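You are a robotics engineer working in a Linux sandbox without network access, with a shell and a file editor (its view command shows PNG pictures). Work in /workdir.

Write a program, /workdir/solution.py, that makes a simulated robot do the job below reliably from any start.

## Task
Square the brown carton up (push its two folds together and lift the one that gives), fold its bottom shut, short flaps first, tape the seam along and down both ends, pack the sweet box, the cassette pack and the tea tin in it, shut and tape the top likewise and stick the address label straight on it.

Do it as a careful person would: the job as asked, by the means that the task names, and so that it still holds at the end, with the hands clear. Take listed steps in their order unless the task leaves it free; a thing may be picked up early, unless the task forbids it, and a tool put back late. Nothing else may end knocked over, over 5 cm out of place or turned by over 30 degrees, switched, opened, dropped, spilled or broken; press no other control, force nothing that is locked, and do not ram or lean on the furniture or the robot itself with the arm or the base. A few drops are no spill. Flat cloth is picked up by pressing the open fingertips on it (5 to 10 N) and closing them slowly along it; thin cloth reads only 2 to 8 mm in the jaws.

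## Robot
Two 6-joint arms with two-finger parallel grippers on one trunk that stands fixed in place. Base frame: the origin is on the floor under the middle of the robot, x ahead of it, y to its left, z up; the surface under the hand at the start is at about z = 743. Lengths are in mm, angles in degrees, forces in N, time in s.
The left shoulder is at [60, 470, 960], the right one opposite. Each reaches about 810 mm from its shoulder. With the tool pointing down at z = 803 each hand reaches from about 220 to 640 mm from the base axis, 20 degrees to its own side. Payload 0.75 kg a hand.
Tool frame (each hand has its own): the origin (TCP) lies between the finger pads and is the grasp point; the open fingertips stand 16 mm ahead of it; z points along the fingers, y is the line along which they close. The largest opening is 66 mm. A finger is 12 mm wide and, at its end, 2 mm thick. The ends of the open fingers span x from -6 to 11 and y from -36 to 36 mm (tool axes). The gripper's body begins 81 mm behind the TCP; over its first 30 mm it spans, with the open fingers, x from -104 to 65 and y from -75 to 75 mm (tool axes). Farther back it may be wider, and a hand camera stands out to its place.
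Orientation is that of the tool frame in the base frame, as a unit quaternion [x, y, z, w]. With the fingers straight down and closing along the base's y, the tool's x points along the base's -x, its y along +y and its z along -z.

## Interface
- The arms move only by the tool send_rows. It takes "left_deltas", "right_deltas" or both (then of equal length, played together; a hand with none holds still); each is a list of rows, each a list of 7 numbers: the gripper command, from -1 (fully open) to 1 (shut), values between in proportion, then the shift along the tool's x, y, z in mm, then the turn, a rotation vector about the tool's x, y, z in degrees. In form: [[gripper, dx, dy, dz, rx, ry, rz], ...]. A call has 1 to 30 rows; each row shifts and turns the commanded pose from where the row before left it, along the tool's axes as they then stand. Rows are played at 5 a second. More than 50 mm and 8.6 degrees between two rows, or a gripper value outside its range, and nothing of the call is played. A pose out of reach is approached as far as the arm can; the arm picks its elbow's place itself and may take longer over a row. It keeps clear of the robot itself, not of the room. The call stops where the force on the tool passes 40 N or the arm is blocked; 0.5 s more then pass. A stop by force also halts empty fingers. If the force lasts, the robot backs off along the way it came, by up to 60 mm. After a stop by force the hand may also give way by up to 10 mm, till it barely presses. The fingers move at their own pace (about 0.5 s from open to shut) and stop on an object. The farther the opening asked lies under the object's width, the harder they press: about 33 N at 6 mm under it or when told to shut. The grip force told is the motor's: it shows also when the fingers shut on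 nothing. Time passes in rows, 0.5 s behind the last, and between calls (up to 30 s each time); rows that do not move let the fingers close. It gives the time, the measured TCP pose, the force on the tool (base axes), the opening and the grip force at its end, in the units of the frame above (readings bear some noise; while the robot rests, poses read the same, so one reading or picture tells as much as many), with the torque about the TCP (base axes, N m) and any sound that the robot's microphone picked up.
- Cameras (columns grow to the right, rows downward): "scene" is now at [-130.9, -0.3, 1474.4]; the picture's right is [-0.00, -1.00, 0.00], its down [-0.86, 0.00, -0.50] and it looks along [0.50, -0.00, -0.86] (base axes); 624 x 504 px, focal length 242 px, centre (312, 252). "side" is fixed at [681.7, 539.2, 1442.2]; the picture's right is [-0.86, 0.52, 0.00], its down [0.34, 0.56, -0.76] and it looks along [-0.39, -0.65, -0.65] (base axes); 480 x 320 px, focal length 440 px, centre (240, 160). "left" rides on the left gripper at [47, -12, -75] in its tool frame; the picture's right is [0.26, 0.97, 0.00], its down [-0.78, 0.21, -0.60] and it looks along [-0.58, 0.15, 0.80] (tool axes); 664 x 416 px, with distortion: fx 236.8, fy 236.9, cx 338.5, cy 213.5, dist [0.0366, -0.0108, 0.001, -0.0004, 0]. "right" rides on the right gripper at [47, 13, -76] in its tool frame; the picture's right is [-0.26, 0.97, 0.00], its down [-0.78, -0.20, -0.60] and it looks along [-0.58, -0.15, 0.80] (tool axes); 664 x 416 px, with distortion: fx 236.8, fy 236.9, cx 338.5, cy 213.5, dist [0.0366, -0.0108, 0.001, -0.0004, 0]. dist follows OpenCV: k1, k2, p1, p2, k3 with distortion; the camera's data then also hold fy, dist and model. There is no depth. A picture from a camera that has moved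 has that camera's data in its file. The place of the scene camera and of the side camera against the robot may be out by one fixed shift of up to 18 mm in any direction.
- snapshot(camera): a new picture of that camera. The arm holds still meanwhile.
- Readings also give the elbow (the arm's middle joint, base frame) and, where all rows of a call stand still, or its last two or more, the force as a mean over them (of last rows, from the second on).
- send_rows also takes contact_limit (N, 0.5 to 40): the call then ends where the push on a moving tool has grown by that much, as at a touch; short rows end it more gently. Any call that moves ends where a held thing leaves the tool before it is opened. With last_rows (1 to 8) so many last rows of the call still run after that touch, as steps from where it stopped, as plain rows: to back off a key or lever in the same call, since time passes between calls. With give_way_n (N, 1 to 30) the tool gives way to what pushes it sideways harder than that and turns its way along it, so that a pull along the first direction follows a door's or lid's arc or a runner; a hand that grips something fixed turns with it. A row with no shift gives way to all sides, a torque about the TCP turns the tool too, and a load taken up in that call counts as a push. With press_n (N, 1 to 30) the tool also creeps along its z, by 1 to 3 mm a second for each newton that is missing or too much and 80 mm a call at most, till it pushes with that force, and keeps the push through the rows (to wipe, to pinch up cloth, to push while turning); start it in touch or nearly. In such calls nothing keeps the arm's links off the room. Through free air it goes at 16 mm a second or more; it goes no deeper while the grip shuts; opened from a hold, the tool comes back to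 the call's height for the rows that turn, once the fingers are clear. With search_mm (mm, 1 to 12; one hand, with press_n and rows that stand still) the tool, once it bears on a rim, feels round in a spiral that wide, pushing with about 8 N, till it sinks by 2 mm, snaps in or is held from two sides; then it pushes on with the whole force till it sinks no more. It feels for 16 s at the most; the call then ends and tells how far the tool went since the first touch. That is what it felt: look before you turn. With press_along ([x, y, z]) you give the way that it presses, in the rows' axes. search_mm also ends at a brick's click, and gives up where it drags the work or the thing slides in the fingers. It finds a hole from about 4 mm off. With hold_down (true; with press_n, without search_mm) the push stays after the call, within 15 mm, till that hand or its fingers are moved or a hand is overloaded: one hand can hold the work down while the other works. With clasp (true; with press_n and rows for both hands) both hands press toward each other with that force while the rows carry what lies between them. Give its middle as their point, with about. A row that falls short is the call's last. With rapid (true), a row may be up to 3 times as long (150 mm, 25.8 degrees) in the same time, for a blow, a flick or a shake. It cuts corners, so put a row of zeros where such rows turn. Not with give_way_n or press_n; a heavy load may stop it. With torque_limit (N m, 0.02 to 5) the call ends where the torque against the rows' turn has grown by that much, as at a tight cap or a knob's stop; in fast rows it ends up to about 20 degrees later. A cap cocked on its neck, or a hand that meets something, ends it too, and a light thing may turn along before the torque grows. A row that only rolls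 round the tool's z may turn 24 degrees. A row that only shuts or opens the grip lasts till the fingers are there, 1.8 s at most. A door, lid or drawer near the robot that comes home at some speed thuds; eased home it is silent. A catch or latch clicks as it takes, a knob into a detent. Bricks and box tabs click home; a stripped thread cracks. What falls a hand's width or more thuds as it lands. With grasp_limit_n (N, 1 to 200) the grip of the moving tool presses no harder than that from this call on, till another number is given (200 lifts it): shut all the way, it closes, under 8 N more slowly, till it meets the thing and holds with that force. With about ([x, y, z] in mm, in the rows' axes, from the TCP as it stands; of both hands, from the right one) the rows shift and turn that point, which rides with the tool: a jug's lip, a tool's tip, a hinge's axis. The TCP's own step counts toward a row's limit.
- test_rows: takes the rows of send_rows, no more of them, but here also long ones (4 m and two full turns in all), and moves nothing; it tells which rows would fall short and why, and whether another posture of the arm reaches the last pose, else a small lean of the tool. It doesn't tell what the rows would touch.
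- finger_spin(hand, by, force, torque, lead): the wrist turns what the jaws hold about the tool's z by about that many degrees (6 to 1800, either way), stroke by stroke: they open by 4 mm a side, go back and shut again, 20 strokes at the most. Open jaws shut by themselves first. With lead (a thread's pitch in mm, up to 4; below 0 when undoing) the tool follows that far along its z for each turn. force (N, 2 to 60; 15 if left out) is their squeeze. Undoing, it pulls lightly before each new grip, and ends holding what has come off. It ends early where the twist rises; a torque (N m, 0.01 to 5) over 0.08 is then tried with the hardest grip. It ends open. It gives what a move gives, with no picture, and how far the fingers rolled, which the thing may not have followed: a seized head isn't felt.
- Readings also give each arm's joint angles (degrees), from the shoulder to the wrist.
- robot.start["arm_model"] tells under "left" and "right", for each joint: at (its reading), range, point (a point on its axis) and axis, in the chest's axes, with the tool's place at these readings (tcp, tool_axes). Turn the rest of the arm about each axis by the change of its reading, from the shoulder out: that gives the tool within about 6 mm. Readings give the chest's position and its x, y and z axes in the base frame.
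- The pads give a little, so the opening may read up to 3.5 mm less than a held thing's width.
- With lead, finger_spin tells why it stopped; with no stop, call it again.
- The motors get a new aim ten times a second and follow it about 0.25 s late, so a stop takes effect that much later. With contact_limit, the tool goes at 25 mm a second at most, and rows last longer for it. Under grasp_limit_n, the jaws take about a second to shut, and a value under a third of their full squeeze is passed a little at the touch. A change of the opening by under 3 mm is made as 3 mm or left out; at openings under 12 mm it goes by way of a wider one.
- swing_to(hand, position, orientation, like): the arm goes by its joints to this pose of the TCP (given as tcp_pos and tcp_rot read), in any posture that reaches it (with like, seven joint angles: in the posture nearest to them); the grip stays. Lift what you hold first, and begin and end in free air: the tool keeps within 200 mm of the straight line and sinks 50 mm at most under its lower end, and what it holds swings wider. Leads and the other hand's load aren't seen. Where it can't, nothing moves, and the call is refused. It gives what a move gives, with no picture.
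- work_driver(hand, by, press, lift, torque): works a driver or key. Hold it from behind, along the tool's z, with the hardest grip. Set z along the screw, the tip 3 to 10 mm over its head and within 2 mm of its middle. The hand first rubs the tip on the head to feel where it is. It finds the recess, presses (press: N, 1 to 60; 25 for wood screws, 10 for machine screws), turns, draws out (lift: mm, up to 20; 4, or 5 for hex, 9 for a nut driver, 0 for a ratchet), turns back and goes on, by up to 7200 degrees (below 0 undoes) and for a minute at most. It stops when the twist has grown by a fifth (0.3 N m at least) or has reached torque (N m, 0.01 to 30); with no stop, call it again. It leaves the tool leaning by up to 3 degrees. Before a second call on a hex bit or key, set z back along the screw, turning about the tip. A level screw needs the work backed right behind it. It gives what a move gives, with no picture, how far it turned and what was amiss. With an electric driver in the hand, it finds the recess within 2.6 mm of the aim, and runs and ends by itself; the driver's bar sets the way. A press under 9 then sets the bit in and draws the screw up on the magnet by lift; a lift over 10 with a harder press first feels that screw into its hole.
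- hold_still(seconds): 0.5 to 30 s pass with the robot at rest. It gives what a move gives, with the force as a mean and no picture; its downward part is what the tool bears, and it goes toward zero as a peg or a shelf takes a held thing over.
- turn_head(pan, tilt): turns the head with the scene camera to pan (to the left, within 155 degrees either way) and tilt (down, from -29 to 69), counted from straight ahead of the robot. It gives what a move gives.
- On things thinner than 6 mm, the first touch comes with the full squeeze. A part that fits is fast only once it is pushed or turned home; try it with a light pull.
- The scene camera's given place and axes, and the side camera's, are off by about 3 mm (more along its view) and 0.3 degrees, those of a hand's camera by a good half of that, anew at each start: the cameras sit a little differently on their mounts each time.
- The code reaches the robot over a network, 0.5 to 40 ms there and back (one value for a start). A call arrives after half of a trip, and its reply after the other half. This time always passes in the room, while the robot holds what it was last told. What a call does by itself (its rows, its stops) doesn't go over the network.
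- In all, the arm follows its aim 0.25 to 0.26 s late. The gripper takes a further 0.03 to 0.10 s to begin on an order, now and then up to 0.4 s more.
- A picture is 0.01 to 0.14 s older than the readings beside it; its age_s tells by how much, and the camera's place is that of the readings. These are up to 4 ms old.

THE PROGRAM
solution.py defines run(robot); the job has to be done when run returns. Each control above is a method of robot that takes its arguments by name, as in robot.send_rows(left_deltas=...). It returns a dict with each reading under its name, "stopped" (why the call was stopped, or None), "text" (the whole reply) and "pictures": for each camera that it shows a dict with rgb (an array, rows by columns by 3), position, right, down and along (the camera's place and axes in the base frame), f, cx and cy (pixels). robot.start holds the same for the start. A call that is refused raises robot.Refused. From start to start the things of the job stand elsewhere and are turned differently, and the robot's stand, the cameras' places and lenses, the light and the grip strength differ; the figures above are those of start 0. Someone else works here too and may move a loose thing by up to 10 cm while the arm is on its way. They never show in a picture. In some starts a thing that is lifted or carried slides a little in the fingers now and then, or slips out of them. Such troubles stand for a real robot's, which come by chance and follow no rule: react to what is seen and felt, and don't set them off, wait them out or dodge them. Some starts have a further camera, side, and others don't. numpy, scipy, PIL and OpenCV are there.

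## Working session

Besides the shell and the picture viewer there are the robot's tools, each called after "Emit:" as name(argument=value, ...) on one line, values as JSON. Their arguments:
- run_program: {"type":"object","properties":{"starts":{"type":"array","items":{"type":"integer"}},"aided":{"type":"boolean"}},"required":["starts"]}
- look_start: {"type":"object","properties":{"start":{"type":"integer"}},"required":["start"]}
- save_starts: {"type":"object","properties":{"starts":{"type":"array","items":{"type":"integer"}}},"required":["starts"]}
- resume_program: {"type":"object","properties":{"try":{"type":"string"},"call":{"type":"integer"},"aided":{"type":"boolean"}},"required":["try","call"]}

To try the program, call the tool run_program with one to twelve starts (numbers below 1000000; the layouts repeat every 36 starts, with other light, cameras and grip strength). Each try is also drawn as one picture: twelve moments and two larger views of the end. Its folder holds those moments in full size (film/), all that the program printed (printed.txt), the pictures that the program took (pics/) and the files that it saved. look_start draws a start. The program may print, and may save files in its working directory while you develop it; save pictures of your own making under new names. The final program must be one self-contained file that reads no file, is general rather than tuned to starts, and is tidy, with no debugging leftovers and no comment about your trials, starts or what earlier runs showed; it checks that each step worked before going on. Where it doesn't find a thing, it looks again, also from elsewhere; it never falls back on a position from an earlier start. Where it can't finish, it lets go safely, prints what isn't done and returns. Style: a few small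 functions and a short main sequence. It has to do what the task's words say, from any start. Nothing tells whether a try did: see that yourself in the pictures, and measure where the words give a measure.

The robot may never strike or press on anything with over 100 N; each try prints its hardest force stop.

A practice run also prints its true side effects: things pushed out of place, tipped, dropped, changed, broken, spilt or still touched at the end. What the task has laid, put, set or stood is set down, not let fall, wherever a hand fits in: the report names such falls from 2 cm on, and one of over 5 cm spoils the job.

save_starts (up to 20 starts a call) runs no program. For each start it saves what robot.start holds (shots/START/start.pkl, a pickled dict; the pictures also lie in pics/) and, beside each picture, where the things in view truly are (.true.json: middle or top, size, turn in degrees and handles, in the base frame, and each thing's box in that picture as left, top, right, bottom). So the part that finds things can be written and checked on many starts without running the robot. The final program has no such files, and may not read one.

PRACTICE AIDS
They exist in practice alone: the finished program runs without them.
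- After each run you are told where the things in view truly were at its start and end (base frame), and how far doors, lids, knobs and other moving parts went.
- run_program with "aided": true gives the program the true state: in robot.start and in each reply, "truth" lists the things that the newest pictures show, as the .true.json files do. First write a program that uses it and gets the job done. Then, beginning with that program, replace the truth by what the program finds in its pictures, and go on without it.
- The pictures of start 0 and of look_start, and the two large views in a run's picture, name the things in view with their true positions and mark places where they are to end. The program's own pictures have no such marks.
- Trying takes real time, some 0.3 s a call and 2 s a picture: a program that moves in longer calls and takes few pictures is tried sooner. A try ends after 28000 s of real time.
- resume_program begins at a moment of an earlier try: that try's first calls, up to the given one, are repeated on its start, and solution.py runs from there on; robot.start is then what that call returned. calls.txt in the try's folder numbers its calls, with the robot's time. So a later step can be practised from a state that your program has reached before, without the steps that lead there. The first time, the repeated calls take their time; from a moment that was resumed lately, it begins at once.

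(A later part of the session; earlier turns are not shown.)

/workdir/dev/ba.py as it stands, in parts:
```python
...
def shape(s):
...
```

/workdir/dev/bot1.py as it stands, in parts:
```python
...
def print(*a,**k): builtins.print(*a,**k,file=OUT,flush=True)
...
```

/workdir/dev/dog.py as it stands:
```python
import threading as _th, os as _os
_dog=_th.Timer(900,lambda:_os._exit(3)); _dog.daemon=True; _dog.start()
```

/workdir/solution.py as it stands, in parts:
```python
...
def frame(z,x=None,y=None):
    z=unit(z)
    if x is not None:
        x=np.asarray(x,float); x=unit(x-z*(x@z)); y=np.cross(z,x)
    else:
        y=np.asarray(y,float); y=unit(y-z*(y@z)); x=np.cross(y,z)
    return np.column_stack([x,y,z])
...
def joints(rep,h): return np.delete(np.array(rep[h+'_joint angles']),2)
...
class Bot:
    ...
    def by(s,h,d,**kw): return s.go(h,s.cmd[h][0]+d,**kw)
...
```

View /workdir/v/a.png

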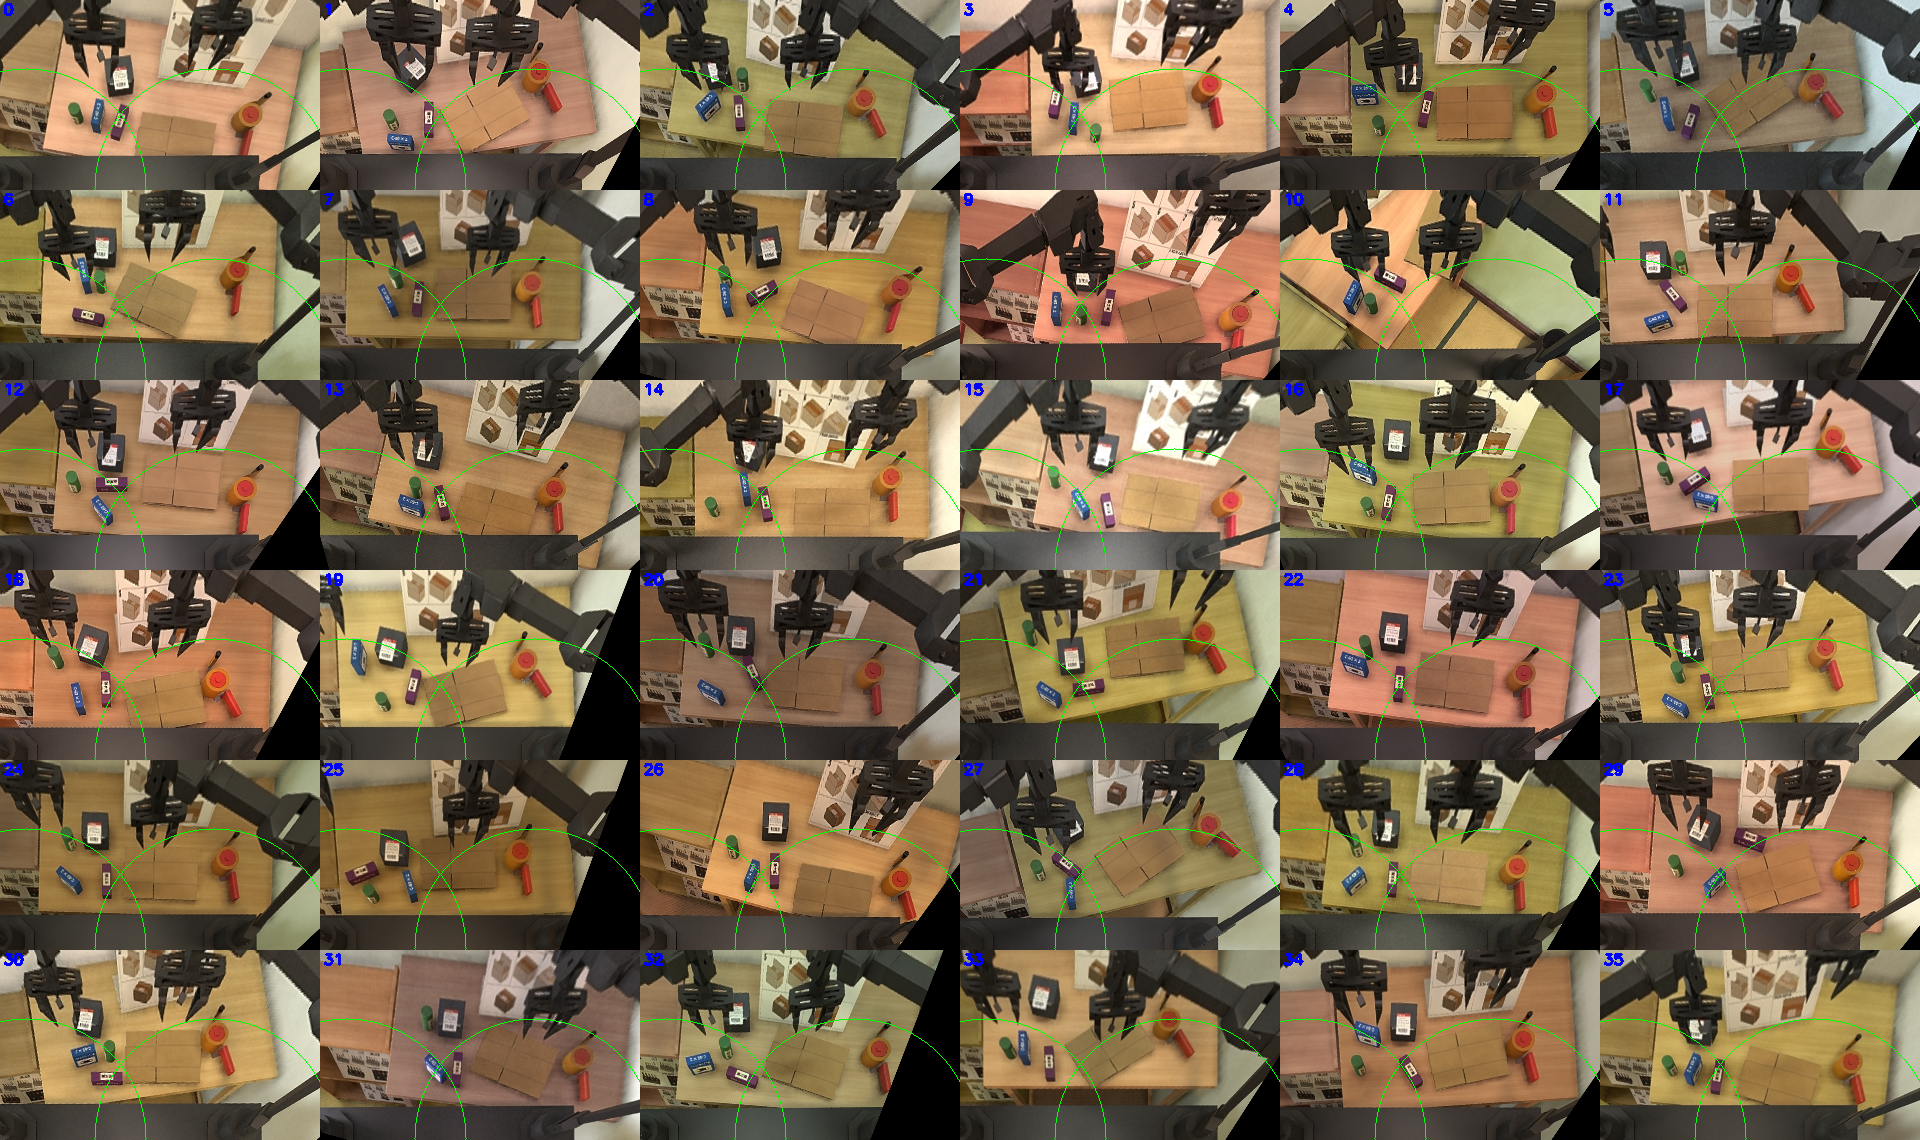

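```bash
cd /workdir; python3 - <<'E'
import pickle,numpy as np,json,glob
d=pickle.load(open('runs/041_start11/log.pkl','rb'))
r=d['log'][13]['rep']; print([l for l in r['text'].split('\n') if 'reach' in l or 'row' in l],r['stopped']); print(list(r))
for s in range(36):
    T={}
    for f in glob.glob(f'shots/{s}/pics/*.true.json'):
        for t in json.load(open(f))['things']: T[t['name']]=t
    print(s,*['%s %d,%d,%d'%(k[0],*T[n]['centre'][:2],T[n]['yaw']) for k,n in(('C','brown carton'),('F','label feeder'),('L','brown carton leaflet'),('G','red tape gun')) if n in T])
E
cat dev/ba.py
```

```text
['left hand out of reach, approached as far as the arm can: row 1 (row 1: joint 4 at its end (1 is at the shoulder); short by 20.0 mm and 0.0 degrees)'] None
['stopped', 'text', 't', 'left_tcp_pos', 'left_tcp_rot', 'left_wrist_force', 'left_torque', 'left_width', 'left_grip_force', 'left_joint angles', 'left_elbow', 'left hand out of reach, approached as far as the arm can', 'right_tcp_pos', 'right_tcp_rot', 'right_wrist_force', 'right_torque', 'right_width', 'right_grip_force', 'right_joint angles', 'right_elbow', "left joints allow a turn about the tool's z of", "right joints allow a turn about the tool's z of", 'chest position', 'chest axes', 'head pan, tilt', 'stops so far', 'truth']
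0 C 287,-198,-100 F 562,-3,-82 L 665,-411,-97
1 C 377,-143,-61 F 596,146,-46
2 C 364,-140,-97 F 609,204,-77 L 739,-161,-107
3 C 474,-254,-84 F 562,-26,-77
4 C 428,-281,-89 F 586,-34,-89
5 C 451,-71,-57 F 614,178,-72 G 495,-461,36
6 C 472,-102,-114 F 659,77,-94
7 C 487,-89,-90 F 687,145,-65 G 465,-440,6
8 C 382,-237,-111 F 647,-22,-79
9 C 302,-318,-73 F 523,-17,-96 L 631,-397,-105
10 C 699,-188,-24 F 674,187,-27
11 C 380,9,-91 F 590,308,-89
12 C 492,-234,-96 F 581,34,-96 L 745,-317,-97
13 C 331,-193,-107 F 604,58,-102 G 372,-541,4
14 C 332,-266,-92 F 611,60,-112 L 695,-262,-100
15 C 369,-318,-101 L 684,-475,-101 G 309,-705,-1
16 C 408,-167,-87 F 653,23,-95
17 C 461,-183,-89 F 685,100,-73
18 C 324,-134,-80 F 577,139,-109 G 387,-463,28
19 C 357,-69,-75 F 566,209,-104 L 768,-67,-89
20 C 436,-144,-95 F 619,85,-95
21 C 586,-251,-83 F 517,35,-83
22 F 636,18,-98
23 C 501,-79,-85 F 570,138,-82
24 C 422,-131,-92 F 590,110,-92
25 C 471,-12,-89 F 511,216,-94 G 456,-384,9
26
27 C 483,-235,-55 F 635,52,-60
28 C 410,-155,-97
29 C 367,-205,-73 F 594,80,-116 L 733,-293,-91
30 C 450,-129,-90 F 605,157,-99
31 F 603,-67,-97 L 736,-426,-97 G 377,-679,3
32 C 457,-144,-109 F 640,117,-90 L 714,-207,-99
33 C 467,-90,-58 F 707,158,-103
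34 C 453,-255,-78 F 598,-16,-92
35 C 359,-215,-107 F 566,98,-97 L 706,-230,-80
import sys,pickle
for f in('p1_math','p2_shapes','p3_vision'): exec(open(f'src/{f}.py').read())
np.set_printoptions(precision=2,suppress=True,linewidth=200)
def mkview(c):
    r=c['rep']; return View(c['cam'],c,{h:np.delete(r[h+'_joint angles'],2) for h in SIDE},{h:r[h+'_width'] for h in SIDE})
def show(view,state,parts,sc=1,crop=None,others=()):
    im=view.rgb.copy(); m=view.clear(state); im[(m==0)&(cv2.dilate(m,np.ones((3,3),np.uint8))>0)]=(255,0,255)
    im=cv2.resize(im,None,fx=sc,fy=sc,interpolation=cv2.INTER_CUBIC)
    uv=view.project(state,stroke_ends(parts,*seen_strokes(view,state,parts,others)))
    for a,b in (uv+.5)*sc-.5: cv2.line(im,tuple(((a*.7+b*.3)*16).astype(int).tolist()),tuple(((a*.3+b*.7)*16).astype(int).tolist()),(0,255,0),1,cv2.LINE_AA,4)
    return im if crop is None else im[int(crop[1]*sc):int(crop[3]*sc),int(crop[0]*sc):int(crop[2]*sc)]
def on(s,n): return pose([*s[n][:2],s['table'][0]],rot(UP*s[n][2]))
def shape(s):
    P=carton_parts(on(s,'carton')@pose(UP*(75+CARD),axes(Y,-X))@turn(Y*180),s['sq'][0],D=s['D'])
    for n,z in(('sweet box',(75,22,36)),('cassette pack',(55,18,70))): P.append(block(on(s,n),(-z[0],-z[1],0),z))
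    f=s['F']; P.append(block(on(s,'label feeder'),(-f[0],f[1],0),(f[0],f[2],f[3])))
    P.append(block(on(s,'label feeder'),(-30,f[4],f[5]),(30,f[4]+90,f[5]+.1)))
    P.append(drum(on(s,'tea tin'),(0,0),27,0,70))
    g=s['G']; T=on(s,'red tape gun')
    P+=[drum(T,g[:2],g[2],g[13],g[3]),drum(T,g[:2],g[4],g[3],g[3]+.1),drum(T,g[5:7],g[7],g[13],g[8])]
    P.append(block(T@pose((-93,-17.5,29),rot(UP*g[9])),(g[10],-g[11],-g[12]),(g[14],g[11],g[12])))
    p=s['P']; P.append(block(np.eye(4),(p[0],-p[2],p[4]),(p[1],p[2],p[3])))
    return P
if __name__=='__main__':
  for run,dl,dr in(('runs/004_start11',[-.09,1.4,-1.5,-.64,1.87,-.42],[-1.58,-.47,.76,3.85,.75,-.8]),('runs/004_start23',[1.18,.23,-.49,-2.28,-.71,-.91],[.18,.38,.51,-1.59,-1.54,3.05]),('runs/004_start18',[1.72,.46,-.39,-3,-1.98,-.1],[-.41,.63,0,-.66,.58,-1.86])):
    L=pickle.load(open(run+'/log.pkl','rb')); T=L['pics'][-1]['T']
    V=[mkview(c) for i,c in enumerate(L['pics']) if c['cam'] in SIDE or i==0]
    A=lambda *a:np.array(a,float)
    s={n:A(*T[n]['centre'][:2],T[n]['yaw']) for n in('sweet box','cassette pack','label feeder','tea tin','red tape gun','brown carton')}; s['carton']=s.pop('brown carton')
    sd={n:[.4,.4,.4] for n in s}
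    s.update({'table':A(T['sweet box']['foot_top_z'][0]),'left':A(*dl),'right':A(*dr),'sq':A(2),'D':A(1,4,0,0),'F':A(60,-52,59,74,-83,75),'G':A(34,9,53,52,38,139,-47,14,54,0,-58,17,13,3,66),'P':A(-310,175,630,833,765)})
    sd.update({'table':[.3],'left':[3]*6,'right':[3]*6,'sq':[.2],'D':[2]*4,'F':[4]*6,'G':[8]*15,'P':[30]*5})
    for c in('left','right','scene'): s[c+' camera']=np.zeros(6); sd[c+' camera']=[2,2,2,.2,.2,.2] if c in SIDE else [12,12,12,.3,.3,.3]
    try: s.update(pickle.load(open('dev/dims.pkl','rb')))
    except Exception: pass
    pr={n:(s[n].copy(),sd[n]) for n in sd}
    fit_edges(V[:1],s,lambda s:shape(s)[:-5],{'scene camera':pr['scene camera']},reaches=(7,5,3,2))
    met=fit_edges(V,s,shape,pr,reaches=(10,8,8,5,4,3,2,2))
    print(run,met.mean()); [print('  ',n,s[n]) for n in sd if len(s[n])!=3]
    pickle.dump({n:s[n] for n in 'DFGP'},open('dev/dims.pkl','wb')); pickle.dump(s,open(run+'/state.pkl','wb'))
    if run.endswith('11'):
        P=shape(s); ims=[show(V[i],s,P) for i in(2,4,8,9,21,22,23,29)]; ims.append(cv2.resize(show(V[0],s,P),(664,416)))
        cv2.imwrite('v/a.png',np.vstack([np.hstack(ims[k:k+3]) for k in(0,3,6)])[...,::-1])
```

```bash
cd /workdir; cat > src/p1_math.py <<'E'
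"""Make up a flat carton, pack it, tape it and label it with a two-armed robot (mm, degrees, N)."""
import itertools
from collections import namedtuple

import cv2
import numpy as np
from scipy.spatial.transform import Rotation

# ---------------------------------------------------------------- geometry

X, Y, UP = np.eye(3)
ZERO = np.zeros(3)
CORNERS = np.array(list(itertools.product((-1.0, 1.0), repeat=3)))


class Failed(Exception):
    """A step did not work."""


def norm(v):
    return np.linalg.norm(v, axis=-1)


def unit(v):
    return np.asarray(v, float) / norm(v)


def sin(angle):
    return np.sin(np.radians(angle))


def cos(angle):
    return np.cos(np.radians(angle))


def acos(value):
    return np.degrees(np.arccos(np.clip(value, -1, 1)))


def heading(v):
    return np.degrees(np.arctan2(v[1], v[0]))


def wrap(angle, period=360):
    return (angle + period / 2) % period - period / 2


def rot(vector):
    """The rotation matrix of a rotation vector, or those of a list of them."""
    vector = np.radians(np.asarray(vector, float))
    return cv2.Rodrigues(vector)[0] if vector.ndim == 1 else Rotation.from_rotvec(vector).as_matrix()


def rotvec(R):
    return np.degrees(Rotation.from_matrix(R[:3, :3]).as_rotvec())


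def pose(p=ZERO, R=np.eye(3)):
    T = np.zeros(max(np.shape(p)[:-1], R.shape[:-2]) + (4, 4))
    T[..., :3, :3], T[..., :3, 3], T[..., 3, 3] = R, p, 1
    return T


def turn(vector, about=ZERO):
    """The turn by a rotation vector about a point."""
    R = rot(vector)
    return pose(about - R @ about, R)


def inv(T):
    return np.linalg.inv(T)


def apply(T, points):
    points = np.asarray(points, float)
    return points @ T[..., :3, :3].swapaxes(-1, -2) + (T[..., :3, 3] if points.ndim == 1 else T[..., None, :3, 3])


def axes(z, x):
    """The orientation with this z axis whose x axis is nearest to the given one."""
    z = unit(z)
    y = unit(np.cross(z, x))
    return np.column_stack([np.cross(y, z), y, z])


def between(A, B, shares):
    return pose(A[:3, 3] + np.outer(shares, (B - A)[:3, 3]), A[:3, :3] @ rot(np.outer(shares, rotvec(inv(A) @ B))))


def steps(A, B, length, angle):
    """How many steps of this length and angle lead from one pose to the other."""
    turned = acos((np.sum(A[:3, :3] * B[:3, :3]) - 1) / 2)
    return int(max(norm((A - B)[:3, 3]) / length, turned / angle)) + 1


def shares(count):
    return np.arange(1, count + 1) / count


# ---------------------------------------------------------------- the arms' build

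SIDE = {"left": 1, "right": -1}
SHOULDER = {hand: np.array([60, 470.0 * side, 960]) for hand, side in SIDE.items()}
UPPER_ARM, FOREARM, HAND, ELBOW_BEND = 305.94, 300.0, 199.8, 11.31
TOOL_AXES = axes(X, -UP)
LOWEST, HIGHEST = np.array([[-100, -95, 28, -166, -99, -166], [120, 65, 168, 166, 120, 166]])


def links(hand, q):
    """The poses of the upper arm, the forearm, the wrist and the tool, for a posture or a list of them."""
    q = (np.asarray(q) * [-SIDE[hand], 1, 1, -SIDE[hand], 1, -SIDE[hand]]).T[..., None]
    waist = rot(UP * q[0])
    upper = pose(SHOULDER[hand], waist @ rot(Y * (q[1] + ELBOW_BEND - 90)))
    fore = pose(apply(upper, X * UPPER_ARM), waist @ rot(Y * (q[1] + q[2] - 90)) @ rot(X * q[3]))
    wrist = fore @ pose(X * FOREARM, rot(Y * q[4]))
    return upper, fore, wrist, wrist @ pose(X * HAND, rot(X * q[5]) @ TOOL_AXES)


def forward(hand, q):
    return links(hand, q)[3]


def inverse(hand, poses, bend=1):
    """The postures along a list of poses, with the wrist bent down (1) or up (-1)."""
    wrist = poses[:, :3, 3] - HAND * poses[:, :3, 2] - SHOULDER[hand]
    d, waist = np.minimum(norm(wrist), UPPER_ARM + FOREARM), heading(wrist.T)
    lift = acos(wrist[:, 2] / norm(wrist)) - acos((UPPER_ARM**2 + d * d - FOREARM**2) / (2 * UPPER_ARM * d))
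    elbow = 180 - acos((UPPER_ARM**2 + FOREARM**2 - d * d) / (2 * UPPER_ARM * FOREARM))
    fore = rot(np.outer(waist, UP)) @ rot(np.outer(lift + elbow - 90, Y))
    M = np.moveaxis(fore.swapaxes(1, 2) @ poses[:, :3, :3] @ TOOL_AXES.T, 0, 2)
    roll, spin = (np.unwrap(heading(bend * np.array(v)), period=360) for v in ((-M[2, 0], M[1, 0]), (M[0, 2], M[0, 1])))
    short = (norm(wrist) - d) / 2
    q = [waist, lift - ELBOW_BEND, elbow + ELBOW_BEND - short, roll, bend * acos(M[0, 0]), spin]
    return np.column_stack(q) * [-SIDE[hand], 1, 1, -SIDE[hand], 1, -SIDE[hand]]


def shifted(hand, q, shift):
    """The posture that shifts the tool with the wrist's joints left as they are."""
    q, goal = np.array(q, float), forward(hand, q)[:3, 3] + shift
    for _ in range(5):
        now, *nudged = forward(hand, q + np.eye(4, 6, -1))[:, :3, 3]
        J = np.array(nudged) - now
        q[:3] += np.linalg.solve(J @ J.T + 0.5 * np.eye(3), J @ (goal - now))
    return np.clip(q, LOWEST, HIGHEST)


def joint_torques(hand, q, force, point):
    """The torques (N m) with which a point of the tool pushes with this force."""
    upper, fore, wrist, tool = links(hand, q)
    mirror = -SIDE[hand]
    ways = [mirror * UP, upper[:3, 1], upper[:3, 1], mirror * fore[:3, 0], wrist[:3, 1], mirror * wrist[:3, 0]]
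    levers = apply(tool, point) - np.array([upper, upper, fore, wrist, wrist, wrist])[:, :3, 3]
    return np.cross(ways, levers) @ force / 1000


E
cat > src/p2_shapes.py <<'E'
# ---------------------------------------------------------------- shapes

Part = namedtuple("Part", "T half edges")   # a block's pose, its half sizes, the lines that show on it
EDGE_ENDS = [(i, j) for i in range(8) for j in range(i) if bin(i ^ j).count("1") == 1]
NO_EDGES = np.zeros((0, 2, 3))


def block(T, low, high):
    low, high = np.array(low, float), np.array(high, float)
    half = np.abs(high - low) / 2
    return Part(T @ pose((low + high) / 2), half, (CORNERS * half)[EDGE_ENDS])


def drum(T, centre, radius, low, high, rims=(1,)):
    angles = np.linspace(0, 360, 17 if radius > 20 else 11)
    ring = np.column_stack([cos(angles), sin(angles), 0 * angles]) * radius / cos(0.42 * angles[1])
    edges = np.concatenate([np.stack([ring[:-1], ring[1:]], 1) + UP * rim * (high - low) / 2 for rim in rims])
    return Part(T @ pose([*centre, (low + high) / 2]), np.array([0.72 * radius] * 2 + [(high - low) / 2]), edges)


def balls(radius, *points):
    return np.array([[*point, radius] for point in points], float)


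GRIPPER = [((-38, -75, -111), (38, 75, -72)), ((-104, -28, -125), (-38, 28, -75)), ((38, -28, -105), (65, 28, -68))]
LINK_BALLS = [balls(55, (200, 0, 20), (300, 0, 20)), balls(42, *np.outer(range(60, 301, 60), X)),
              balls(38, X * 40, X * 70),
              np.vstack([balls(21, *itertools.product((-19, 19), (-56, -19, 19, 56), [-91])),
                         balls(28, (-80, 0, -100), (-55, 0, -100)), balls(18, (48, 0, -86)),
                         *[balls(0, *itertools.product(*zip(*box))) for box in GRIPPER]])]
PLATE = block(pose(), (-310, -630, 770), (175, 630, 833.5))
TRUNK = [PLATE, block(pose(), (-280, -70, 830), (-80, 70, 1550)),
         *[block(pose(place), (-70, -70, -130), (70, 70, 20)) for place in SHOULDER.values()]]


def finger_points(width, side):
    """The corners of a finger in the tool frame."""
    sections = [(16, -6, 7, 2.5), (-38, -12, 22, 25), (-66, -14, 22, 26)]
    return np.array([[x, side * (width / 2 + y), z] for z, a, b, t in sections for x in (a, b) for y in (0, t)])


def arm_balls(hand, q, width, held):
    """The middles and radii of balls that fill an arm and what it holds, for a list of postures."""
    fingers = [balls(r, (2, side * (width / 2 + y), z)) for side in (1, -1)
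               for y, z, r in ((1, 12, 4), (6, -10, 9), (12, -35, 15), (13, -58, 17))]
    sets = [*LINK_BALLS[:3], np.vstack([LINK_BALLS[3], *fingers, held])]
    return np.concatenate([apply(T, s[:, :3]) for T, s in zip(links(hand, q), sets)], 1), np.vstack(sets)[:, 3]


def arm_parts(hand, q):
    upper, fore, wrist, tool = links(hand, q)
    return [block(upper, (-30, -45, -40), (335, 45, 85)), block(fore, (-30, -42, -42), (325, 42, 42)),
            block(wrist, (0, -35, -35), (90, 35, 35)), *[block(tool, *box) for box in GRIPPER]]


def distance(points, parts):
    """How far each point is from the nearest of the parts; below 0 inside of one."""
    nearest = np.full(points.shape[:-1], 999.0)
    for part in parts:
        out = np.abs(apply(inv(part.T), points)) - part.half
        nearest = np.minimum(nearest, norm(np.maximum(out, 0)) + np.minimum(out.max(-1), 0))
    return nearest


CARD = 3.5                          # the carton's board
LENGTH, WIDTH, FLAP = 220, 150, 75.5
END, FLANK, LID = LENGTH / 2 + CARD, WIDTH / 2 + CARD, 54.7     # from its middle to its outer faces


def carton_walls(T, square):
    """Each wall's frame (x along it, y into the carton, z to the upper flaps), half length and half height."""
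    corner = T @ pose((-LENGTH / 2 - WIDTH / 2 * cos(square), -WIDTH / 2 * sin(square), 0))
    for length, height, bend in [(LENGTH, 53, square), (WIDTH, 49, 180 - square)] * 2:
        yield corner @ pose((length / 2, -CARD / 2, 0)), length / 2, height
        corner = corner @ pose(X * length, rot(UP * bend))


def carton_parts(T, square, upper, lower):
    parts = []
    for i, (wall, length, height) in enumerate(carton_walls(T, square)):
        parts.append(block(wall, (-length, -CARD / 2, -height), (length, CARD / 2, height)))
        for way, angle in ((1, upper[i]), (-1, lower[i])):
            hinge, half = wall @ pose(UP * way * height, rot(-X * way * angle)), length - (1, 4)[i % 2]
            parts.append(block(hinge, (-half, -CARD / 2, 0), (half, CARD / 2, way * FLAP)))
    return parts


E
cat > src/p4_arms.py <<'E'
# ---------------------------------------------------------------- moving the arms

LAG = np.array([0.1, 0.95, 0.42, 0.2, 0.22, 0.2])    # how far each joint trails its command by friction
GIVE = np.array([0.39, 0.36, 0.2, 0.9, 0.25, 2.5])   # how far each gives way per N m
MARGIN = 25                                          # kept round the arms on free ways

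# A pose of the tool, the force with which one of its points is to push, and the jaws' opening.
Aim = namedtuple("Aim", "T force point width", defaults=(ZERO, ZERO, None))
# What a hand holds, in the tool frame: balls that fill it, its weight and middle, the side that stays up.
Load = namedtuple("Load", "balls weight middle top")
NO_LOAD = Load(np.zeros((0, 4)), 0, ZERO, ZERO)


class Slipped(Failed):
    """What a hand held has left it."""


def aims(path):
    return [aim if isinstance(aim, Aim) else Aim(aim) for aim in path]


class Arm:
    """An arm: where it is meant to be, and what its soft joints have to be told for that."""

    def __init__(self, hand, state, reading):
        self.hand, self.state, self.bias, self.load = hand, state, np.zeros(6), NO_LOAD
        self.width = reading[hand + "_width"]
        self.read(reading)
        self.restart()

    def read(self, reading):
        self.joints = np.delete(np.array(reading[self.hand + "_joint angles"], float), 2)
        self.opening = reading[self.hand + "_width"]
        self.told = pose(reading[self.hand + "_tcp_pos"], Rotation.from_quat(reading[self.hand + "_tcp_rot"]).as_matrix())

    def restart(self):
        """Take the place that the arm has reached as its command."""
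        self.meant, self.sent, self.sent_pose = self.joints, self.joints, self.told
        self.way, self.force = np.zeros(6), ZERO

    @property
    def q(self):
        return self.meant + self.state[self.hand]

    @property
    def aim(self):
        return forward(self.hand, self.q)

    @property
    def tool(self):
        """Where the tool truly is."""
        return forward(self.hand, self.joints + self.state[self.hand])

    def balls(self, postures, width=None):
        return arm_balls(self.hand, postures, self.opening if width is None else width, self.load.balls)

    def command(self, q, force=ZERO, point=ZERO):
        """The joint command that takes the arm on to this posture, pushing with this force."""
        self.way = np.clip(self.way + (q - self.q) * 10, -1, 1)
        self.meant, self.force = q - self.state[self.hand], force
        torque = joint_torques(self.hand, q, force, point)
        torque += joint_torques(self.hand, q, UP * self.load.weight, self.load.middle)
        return np.clip(self.meant + LAG * self.way + self.bias + GIVE * torque, LOWEST - 4, HIGHEST + 4)

    def line(self, aim, count):
        """Commands and openings for a straight way in so many steps."""
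        postures = inverse(self.hand, between(self.aim, aim.T, shares(count)), np.sign(self.q[4]))
        if leeway(postures) < -8 or np.abs(postures[0] - self.q).max() > 170:
            raise Failed(f"the {self.hand} arm does not reach")
        forces = self.force + np.outer(shares(count), aim.force - self.force)
        self.width = self.width if aim.width is None else aim.width
        return [(self.command(q, force, aim.point), self.width) for q, force in zip(postures, forces)]

    def rows_needed(self, sent):
        return max(steps(self.sent_pose, forward(self.hand, sent), 44, 7.4), int(np.abs(sent - self.sent).max() / 12) + 1)

    def rows(self, sent, width, count):
        rows = []
        for T in forward(self.hand, self.sent + np.outer(shares(count), sent - self.sent)):
            step, self.sent_pose = inv(self.sent_pose) @ T, T
            rows.append([float(v) for v in (np.clip(1 - width / 33, -1, 1), *step[:3, 3], *rotvec(step))])
        self.sent = sent
        return rows


def leeway(postures):
    """How near the joints come to their ends."""
    return min((postures - LOWEST).min(), (HIGHEST - postures).min())


def dense(path):
    poses = [aim.T for aim in aims(path)]
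    return np.concatenate([[poses[0]], *[between(A, B, shares(steps(A, B, 40, 15))) for A, B in zip(poses, poses[1:])]])


class Arms:
    """Both arms, with straight moves and free ways round what obstacles() lists."""

    def __init__(self, robot, state, obstacles):
        self.robot, self.obstacles, self.heard = robot, obstacles, ""
        self.arm = {hand: Arm(hand, state, robot.start) for hand in SIDE}

    def __getitem__(self, hand):
        return self.arm[hand]

    def take(self, reading):
        self.heard += " ".join(line for line in reading["text"].split("\n") if "heard" in line)
        for arm in self.arm.values():
            arm.read(reading)
        trouble = reading["stopped"] or next((key for key in reading if "out of reach" in key), None)
        if trouble:
            for arm in self.arm.values():
                arm.restart()
            raise (Slipped if "left the tool" in trouble else Failed)(trouble)

    def play(self, commands):
        rows = {hand: [] for hand in commands}
        for moment in zip(*commands.values()):
            count = max(self[hand].rows_needed(sent) for hand, (sent, _) in zip(commands, moment))
            for hand, (sent, width) in zip(commands, moment):
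                rows[hand] += self[hand].rows(sent, width, count)
        for i in range(0, min(map(len, rows.values())), 30):
            self.take(self.robot.send_rows(**{hand + "_deltas": r[i:i + 30] for hand, r in rows.items()}))

    def move(self, step=30, **paths):
        """Move one hand or both in straight lines, by so many millimetres a row."""
        commands = {hand: [] for hand in paths}
        for moment in zip(*map(aims, paths.values())):
            count = max(steps(self[hand].aim, aim.T, step, 2 + step / 6) for hand, aim in zip(paths, moment))
            for hand, aim in zip(paths, moment):
                commands[hand] += self[hand].line(aim, count)
        self.play(commands)

    def grip(self, hand, width):
        self[hand].width = width
        self.play({hand: [(self[hand].sent, width)] * 2})
        return self[hand].opening

    def wait(self, seconds):
        self.take(self.robot.hold_still(seconds=seconds))

    def learn(self, *hands):
        """In free air: make up from now on for what the joints fall short by."""
        for hand in hands:
            self[hand].bias += 0.8 * np.clip(self[hand].meant - self[hand].joints, -1.5, 1.5)

    def room(self, hand, postures, parts, width=None, other=True):
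        """For each posture and ball of an arm, the distance to the parts and to the other arm."""
        middles, radii = self[hand].balls(postures, width)
        room = distance(middles, parts)
        if other:
            arm = self["left" if hand == "right" else "right"]
            places, sizes = arm.balls([arm.q])
            room = np.minimum(room, (norm(middles[:, :, None] - places[0]) - sizes).min(2))
        return room - radii, middles

    def rate(self, hand, path, parts, width=66):
        """How well an arm can follow a path (below 0: not at all), and the posture to begin in."""
        ratings = []
        for bend in (1, -1):
            postures = inverse(hand, dense(path), bend)
            rating = min(leeway(postures), 12)
            if rating > 0:
                swing = np.abs(np.diff(postures[:, 3], prepend=postures[0, 3])).max()
                room = self.room(hand, postures, parts, width, other=False)[0].min()
                rating = min(rating, (room - 5) / 2, (90 - swing) / 5)
            ratings.append((rating - np.abs(postures[:, 3]).max() / 100, postures[0]))
        return max(ratings, key=lambda pair: pair[0])

    def choose(self, hand, path_of, options, but=(), width=66):
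        """The option with the best path, earlier ones being liked better, and the posture to begin in."""
        parts, best = self.obstacles("table", *but), (-3, None, None)
        for i, option in enumerate(options):
            if best[0] < 11 - 6 * i / len(options):
                rating, q = self.rate(hand, path_of(option), parts, width)
                best = max(best, (min(rating, 12 - 6 * i / len(options)), option, q), key=lambda entry: entry[0])
        if best[2] is None:
            raise Failed(f"the {hand} hand has no room or does not reach")
        return best[1:]

    def route(self, hand, goal, but):
        """Postures through which an arm gets to the goal without touching anything."""
        arm, parts, random = self[hand], self.obstacles(*but), np.random.default_rng(0)
        end_room, end_places = self.room(hand, np.array([arm.q, goal]), parts)

        def clear(a, b, margin):
            postures = np.linspace(a, b, int(np.abs((b - a) * [1, 1, 1, 0.5, 0.6, 0.4]).max() / 2.5) + 2)
            room, places = self.room(hand, postures, parts)
            needed = np.where(norm(places[:, None] - end_places) < 130, end_room - 4, margin).min(1)
            tops = forward(hand, postures)[:, 2, :3] @ arm.load.top
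            return (room >= np.minimum(needed, margin)).all() and tops.min() > -0.25

        if clear(arm.q, goal, MARGIN):
            return [goal]
        for margin in (MARGIN, MARGIN / 3):
            shifts = [UP * 70, UP * 150, UP * 250, *random.normal((-40, 0, 130), 90, (8, 3))]
            outs, ins = ([end, *[q for q in (shifted(hand, end, s) for s in shifts) if clear(end, q, margin)]]
                         for end in (arm.q, goal))
            ways = [[a, b] for a in outs for b in ins]
            for _ in range(150):
                a, b = random.choice(outs), random.choice(ins)
                ways.append([a, np.clip(random.normal((a + b) / 2 - [0, 20, 0, 0, 0, 0], 25), LOWEST, HIGHEST), b])
            for way in sorted(ways, key=lambda way: norm(np.diff([arm.q, *way, goal], axis=0)).sum()):
                if all(clear(a, b, margin) for a, b in zip(way, way[1:])):
                    return [*way, goal]
        raise Failed(f"the {hand} arm finds no free way")

    def swing(self, hand, postures, step=40):
        """Move an arm by its joints."""
        arm, commands = self[hand], []
        for goal in postures:
            start = arm.q
            count = int(np.abs((goal - start) * [10, 10, 8, 4, 6, 4]).max() / step) + 1
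            commands += [(arm.command(q), arm.width) for q in start + np.outer(shares(count), goal - start)]
        self.play({hand: commands})

    def travel(self, hand, goal, width=None, but=()):
        """Take an arm to a posture by a free way."""
        arm = self[hand]
        self.swing(hand, self.route(hand, goal, but), 25 if arm.load.weight else 40)
        if np.abs(arm.joints - arm.meant).max() > 25 and abs(goal[4]) > 10:
            T = arm.sent_pose
            self.take(self.robot.swing_to(hand=hand, position=T[:3, 3].tolist(), like=np.insert(arm.sent, 2, 0).tolist(),
                                          orientation=Rotation.from_matrix(T[:3, :3]).as_quat().tolist()))
        self.learn(hand)
        if width is not None and width != arm.width:
            self.grip(hand, width)


E
cat > dev/shim.py <<'E'
# ---- dev only
import builtins, pickle, time, traceback
np.set_printoptions(precision=1, suppress=True, linewidth=190)
OUT=open('out.txt','w')
def print(*a,**k): builtins.print(*a,**k,file=OUT,flush=True)
class Rec:
    def __init__(s,r): s.r=r; s.start=r.start; s.Refused=r.Refused; s.T={}; s.n=0; s.last=r.start; s.pics=[]; s.note(r.start)
    def note(s,rep):
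        for t in rep.get('truth') or []: s.T[t['name'].replace('brown carton ','')]=t
        for l in rep['text'].split('\n'):
            if 'heard' in l or 'out of reach' in l or 'clear' in l: print('   !',s.n,l[:160])
        if rep['stopped']: print('   !!',s.n,rep['stopped'][:200])
        if 'left_width' in rep: s.last=rep
    def __getattr__(s,k):
        def f(**kw):
            s.n+=1
            if k=='swing_to': print('   swing_to',kw['hand'],np.round(kw['like']),s.last[kw['hand']+'_joint angles'])
            rep=getattr(s.r,k)(**kw); s.note(rep); return rep
        return f
E
cat > dev/t_state.py <<'E'
OFF={'left':np.array([0,.16,-.35,-.92,1.54,-.23]),'right':np.array([-1.09,-.32,-.42,2.72,1.89,-.04])}
ROLLER=np.array([141,-51,29.]); TZ=743
def snap(*c):
    for k in c: R.snapshot(camera=k)
def boxT():
    T=R.T; l,r=np.array(T['left wall']['centre']),np.array(T['right wall']['centre']); return pose((l+r)/2,rot(UP*heading(r-l)))
def on(n): t=R.T[n]; return pose([*t['centre'][:2],TZ],rot(UP*t['yaw']))
END_='bottom'
def flaps(): return [round(R.T.get(f'{k} {END_} flap',{'now':0})['now']) for k in('front','right','back','left')]
def obstacles(*but):
    P={'table':[block(pose(),(-1000,-2000,0),(2000,2000,TZ))],'trunk':TRUNK,'carton':carton_parts(boxT(),90,flaps(),[0]*4),'leaflet':[block(pose((680,20,TZ))@turn(Y*36),(0,-230,0),(40,230,330))]}
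    for n in('sweet box','cassette pack','tea tin','label feeder','red tape gun'):
        if n in R.T: s=np.array(R.T[n]['size']); P[n]=[block(on(n),s*[-.5,-.5,0],s*[.5,.5,1])]
    return [p for n in P if n not in but for p in P[n]]
def F(h): return np.round(R.last[h+'_wrist_force'])
def sf(tag=''): B=boxT(); print(' ',tag,R.n,B[:3,3],round(heading(B[:3,0])),R.T['brown carton']['tilt'],'sq',R.T['left wall']['now'],flaps(),F('left'),F('right'),*[(A[h].tool-A[h].aim)[:3,3] for h in SIDE])
def gunin():
    t=R.T['red tape gun']; c,h=apply(inv(A['right'].tool),[t['centre'],t['handles'][0]]); x=unit((c-h)*[1,0,1]); G=np.column_stack([x,-Y,np.cross(x,-Y)])
    y=np.degrees(np.arcsin(-(c-h)[1]/94.6))-10.7; return pose(c,G@rot(UP*y))@pose(-UP*29),y
def rs(tag,pic=True):
    if pic: snap('scene')
    G,y=gunin(); Q=inv(boxT())@A['right'].tool@G; B=boxT()
    print(tag,R.n,'roller',(apply(Q,ROLLER)-UP*LID).round(),'yield',round(y),'beta',round(heading((-Q[2,0],Q[0,0]))),'side',round(90-acos(Q[1,0])),'grip',inv(G)[:3,3].round(),round(heading((G[2,0],G[0,0]))),F('right'),A['right'].opening,'box',B[:2,3].round(),round(heading(B[:3,0])),flaps()[::2])
def run(robot):
    global R,A
    R=Rec(robot); A=Arms(R,OFF,obstacles)
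    for h in SIDE:
        if robot.start[h+'_grip_force']>5: A[h].width=0
    t0=time.process_time()
    try: main()
    except Exception: print(traceback.format_exc()[-700:]); snap('side')
    print('cpu',time.process_time()-t0)
E
cat > mk2 <<'E'
#!/bin/sh
cd /workdir; cat src/p1_math.py dev/dog.py src/p2_shapes.py src/p4_arms.py dev/shim.py dev/t_state.py "$@" > solution.py; python3 -m py_compile solution.py; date
E
chmod +x mk2
cat > dev/e_2.py <<'E'
TIP=np.array([2,0,16.])
GUN_BALLS=np.vstack([balls(20,*[(x,-17.5,29) for x in(-140,-105,-30)]),balls(34,*[(34+25*cos(a),9.5+25*sin(a),29) for a in range(0,360,60)]),balls(30,(95,-25,29),(130,-40,29))])
def main():
    snap('scene','side'); sf(); B=boxT(); B2=pose((375,-75,B[2,3]),rot(UP*-32))
    def clasp(h,o):
        s=SIDE[h]; tl=lambda B,gap=0,f=0:Aim(B@pose(-s*X*(END+gap),axes(s*X,-Y*o[1])@rot(Y*o[0]))@pose(-TIP),B[:3,0]*s*f)
        up=lambda B,z:pose(UP*z)@B
        return [tl(B,40),tl(B,0),tl(B,0,8),tl(B,0,8),tl(up(B,12),0,8),tl(up(B2,12),0,8),tl(B2,0,8),tl(B2),tl(B2),tl(B2,40)]
    P={}
    for h in SIDE:
        o,q=A.choose(h,lambda o:clasp(h,o),[(a,k) for a in(0,15,-15,30,-30,45,-45) for k in(1,-1)],but=['carton']); print(h,o,q); P[h]=clasp(h,o); A.travel(h,q,66)
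    A.move(10,**P); snap('side','scene'); sf('turned'); B=boxT()
    hold=lambda z,f=0:Aim(B@pose((-70,0,LID+z),axes((sin(40),0,-cos(40)),-X))@pose(-TIP),-UP*f)
    _,q=A.choose('left',lambda o:[hold(75),hold(0)],[0],but=['carton']); A.travel('left',q)
    H=pose((-66,-17.5,24),axes((cos(50),0,-sin(50)),UP)); T=pose((490,-345,TZ),rot(UP*27))@H
    _,q=A.choose('right',lambda o:[T],[0],but=['red tape gun']); print(q)
    A.travel('right',shifted('right',q,UP*70)); A.swing('right',[shifted('right',q,UP*35),q],12); sf(); A.grip('right',0); snap('scene','right'); rs('grip',0)
    A['right'].load=Load(np.c_[apply(inv(H),GUN_BALLS[:,:3]),GUN_BALLS[:,3]],5,apply(inv(H),(20,0,29)),H[2,:3])
    A.swing('right',[shifted('right',q,UP*100)],15); rs('lift'); snap('right'); sf()
    A.move(8,left=[hold(0),hold(0,12)]); sf()
    G=gunin()[0]; B=boxT()
    at=lambda s,z,beta:B@pose((s,0,LID+z),axes(-Y,(sin(beta),0,-cos(beta))))@pose(-ROLLER)@inv(G)
    _,q=A.choose('right',lambda o:[at(160,-50,0)],[0],but=['carton','red tape gun']); print(q)
    A.travel('right',q,but=['red tape gun']); rs('near'); sf(); snap('side','right','left')
E
./mk2 dev/e_2.py
```

```text
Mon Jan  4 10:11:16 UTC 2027
```

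Emit:
resume_program(try="035_start11", call=82, aided=true)

```text
start 11: the program ran to its end; ended at 160 s after 13 calls; force stops 0; side effects: pc gun is still touched; picture: runs/042_start11/film.png
truly, at the start (base frame, mm): brown carton middle [380.0, 9.0, 745.0], turned -91.0 degrees; sweet box middle [442.0, 231.0, 761.0], turned -141.0 degrees; brown carton inside top [333.0, 9.0, 821.0], turned -91.0 degrees; cassette pack middle [306.0, 297.0, 778.0], turned -71.0 degrees; tea tin middle [585.0, 190.0, 778.0], turned 13.0 degrees; address label middle [552.0, 307.0, 818.0], turned -89.0 degrees; brown carton front bottom flap middle [289.0, 10.0, 745.0], turned to 0.0 degrees (shut 90.0, open 0.0); label feeder middle [590.0, 308.0, 780.0], turned -89.0 degrees; brown carton left bottom flap middle [293.0, 45.0, 751.0], turned to 0.0 degrees (shut 90.0, open 0.0); brown carton back bottom flap middle [287.0, -140.0, 754.0], turned to 0.0 degrees (shut 90.0, open 0.0); brown carton left wall middle [381.0, 44.0, 751.0], turned to 2.0 degrees (shut 90.0, open 0.0); brown carton back wall middle [378.0, -141.0, 754.0], turned to 178.0 degrees (shut 90.0, open 0.0); brown carton left top flap middle [468.0, 43.0, 751.0], turned to 0.0 degrees (shut 90.0, open 0.0); brown carton front top flap middle [472.0, 8.0, 745.0], turned to 0.0 degrees (shut 90.0, open 0.0); brown carton back top flap middle [470.0, -142.0, 754.0], turned to 0.0 degrees (shut 90.0, open 0.0)
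truly, at the end (base frame, mm): brown carton middle [335.0, -140.0, 872.0], turned -32.0 degrees; sweet box middle [440.0, 418.0, 761.0], turned -180.0 degrees; cassette pack middle [304.0, 401.0, 778.0], turned -90.0 degrees; tea tin middle [585.0, 190.0, 778.0], turned 13.0 degrees; address label middle [552.0, 307.0, 818.0], turned -89.0 degrees; brown carton right wall middle [474.0, -135.0, 872.0], turned to 87.4 degrees (shut 90.0, open 0.0); brown carton right top flap middle [474.0, -136.0, 784.0], turned to -0.0 degrees (shut 90.0, open 0.0); brown carton right bottom flap middle [442.0, -114.0, 921.0], turned to 89.5 degrees (shut 90.0, open 0.0); brown carton front bottom flap middle [350.0, -117.0, 952.0], turned to 44.5 degrees (shut 90.0, open 0.0); brown carton left bottom flap middle [315.0, -39.0, 922.0], turned to 89.4 degrees (shut 90.0, open 0.0); brown carton back wall middle [422.0, -13.0, 872.0], turned to 92.6 degrees (shut 90.0, open 0.0); brown carton back bottom flap middle [408.0, -35.0, 954.0], turned to 41.7 degrees (shut 90.0, open 0.0); red tape gun middle [491.0, -347.0, 772.0], turned 26.0 degrees; brown carton front top flap middle [336.0, -139.0, 781.0], turned to 1.4 degrees (shut 90.0, open 0.0); brown carton back top flap middle [422.0, -13.0, 781.0], turned to -0.0 degrees (shut 90.0, open 0.0); brown carton left wall middle [284.0, -18.0, 872.0], turned to 87.4 degrees (shut 90.0, open 0.0)
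truly, parts that move: brown carton front bottom flap turns from 90 (shut) to 0 (open) degrees: 0 at the start, 0 to 44.5 on the way, 44.5 at the end; brown carton left bottom flap turns from 90 (shut) to 0 (open) degrees: 0 at the start, 0 to 89.4 on the way, 89.4 at the end; brown carton back bottom flap turns from 90 (shut) to 0 (open) degrees: 0 at the start, 0 to 41.8 on the way, 41.7 at the end; brown carton left wall turns from 90 (shut) to 0 (open) degrees: 2 at the start, 2 to 88.8 on the way, 87.4 at the end; brown carton back wall turns from 90 (shut) to 0 (open) degrees: 178 at the start, 91.2 to 178 on the way, 92.6 at the end; brown carton left top flap turns from 90 (shut) to 0 (open) degrees: 0 at the start, 0 to 0 on the way, -0 at the end; brown carton front top flap turns from 90 (shut) to 0 (open) degrees: 0 at the start, 0 to 1.9 on the way, 1.4 at the end; brown carton back top flap turns from 90 (shut) to 0 (open) degrees: 0 at the start, -0.3 to 0 on the way, -0 at the end
```

```bash
cd /workdir; SKIP='scene\|/000_' ./last 3 0.7 3
```

```text
runs/042_start11
 2 [376. -37. 872.] -46 90 sq 88.8 [44, 90, 42, 89] [ 0. -1. -3.] [ 0. 1. -3.] [0. 0. 0.] [0. 0. 0.]
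left (45, 1) [ 40.3 36.1 133.3 -50.9 -83.3 98.2]
right (45, -1) [ 14.4 47.4 98. 102.5 81.5 123.7]
 turned 11 [379. -76.5 872. ] -32 90 sq 87.4 [44, 90, 42, 89] [ 2. -4. -5.] [-6. 1. 3.] [ 4.2 2.2 -2.6] [-1.1 3.2 -0.8]
 ! 12 left hand out of reach, approached as far as the arm can: row 21 (row 21: the arm cant take that pose from this posture; short by 14.0 mm and 6.0 degrees)
 travel
 self.swing(hand, self.route(hand, goal, but), 25 if arm.load.weight else 40)
 ~~~~~~~~~~^^^^^^^^^^^^^^^^^^^^^^^^^^^^^^^^^^^^^^^^^^^^^^^^^^^^^^^^^^^^^^^^^^
 File "solution.py", line 459, in swing
 self.play({hand: commands})
 ~~~~~~~~~^^^^^^^^^^^^^^^^^^
 File "solution.py", line 367, in play
 self.take(self.robot.send_rows(**{hand + "_deltas": r[i:i + 30] for hand, r in rows.items()}))
 ~~~~~~~~~^^^^^^^^^^^^^^^^^^^^^^^^^^^^^^^^^^^^^^^^^^^^^^^^^^^^^^^^^^^^^^^^^^^^^^^^^^^^^^^^^^^^^
 File "solution.py", line 358, in take
 raise (Slipped if "left the tool" in trouble else Failed)(trouble)
<run_path>.Failed: left hand out of reach, approached as far as the arm can

cpu 0.64210705
(1008, 224)
```

View /workdir/v/a.png

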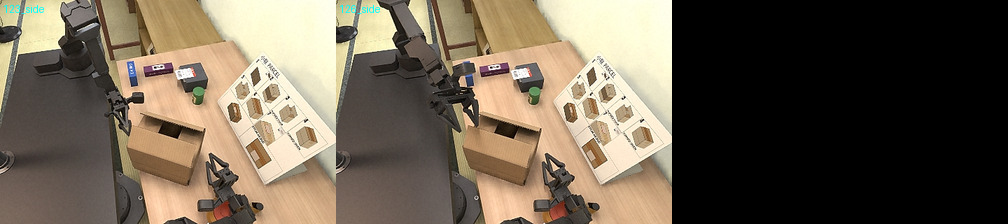

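```bash
cd /workdir; python3 - <<'E'
s=open('src/p4_arms.py').read()
a=s.index('    def swing(self'); 
s=s[:a]+'''    def swing(self, hand, goals, step=40):
        """Move an arm by its joints. Rows cannot steer a nearly straight wrist, so swing_to takes over there."""
        arm, postures = self[hand], []
        for a, b in zip([arm.q, *goals], goals):
            postures += list(a + np.outer(shares(int(np.abs((b - a) * [10, 10, 8, 4, 6, 4]).max() / step) + 1), b - a))
        for straight, stretch in itertools.groupby(postures, lambda q: abs(q[4]) < 20):
            commands = [(arm.command(q), arm.width) for q in stretch]
            if straight and abs(commands[-1][0][3] - arm.joints[3]) > 4:
                arm.sent = commands[-1][0]
                arm.sent_pose = T = forward(hand, arm.sent)
                self.take(self.robot.swing_to(hand=hand, position=T[:3, 3].tolist(), like=np.insert(arm.sent, 2, 0).tolist(),
                                              orientation=Rotation.from_matrix(T[:3, :3]).as_quat().tolist()))
            else:
                self.play({hand: commands})

    def travel(self, hand, goal, width=None, but=()):
        """Take an arm to a posture by a free way."""
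        arm = self[hand]
        self.swing(hand, self.route(hand, goal, but), 25 if arm.load.weight else 40)
        self.learn(hand)
        if width is not None and width != arm.width:
            self.grip(hand, width)


'''
open('src/p4_arms.py','w').write(s)
s=open('dev/shim.py').read()
s=s.replace("""            if k=='swing_to': print('   swing_to',kw['hand'],np.round(kw['like']),s.last[kw['hand']+'_joint angles'])
            rep=getattr(s.r,k)(**kw); s.note(rep); return rep""","""            old=s.last; rep=getattr(s.r,k)(**kw); s.note(rep)
            if k=='swing_to': j=kw['hand']+'_joint angles'; print('   swing_to',kw['hand'],np.round(old[j]),np.round(kw['like']),np.array(rep[j])-kw['like'],round(rep['t']-old['t'],1))
            return rep""")
open('dev/shim.py','w').write(s)
s=open('dev/e_2.py').read()
s=s.replace("    snap('scene','side'); sf(); B=boxT(); B2","    R.T['red tape gun']=dict(centre=[490,-345,772],yaw=27,size=[307,125,58])\n    snap('scene','side'); sf(); B=boxT(); B2")
open('dev/e_2.py','w').write(s)
E
./mk2 dev/e_2.py
```

```text
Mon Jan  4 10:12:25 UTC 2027
```

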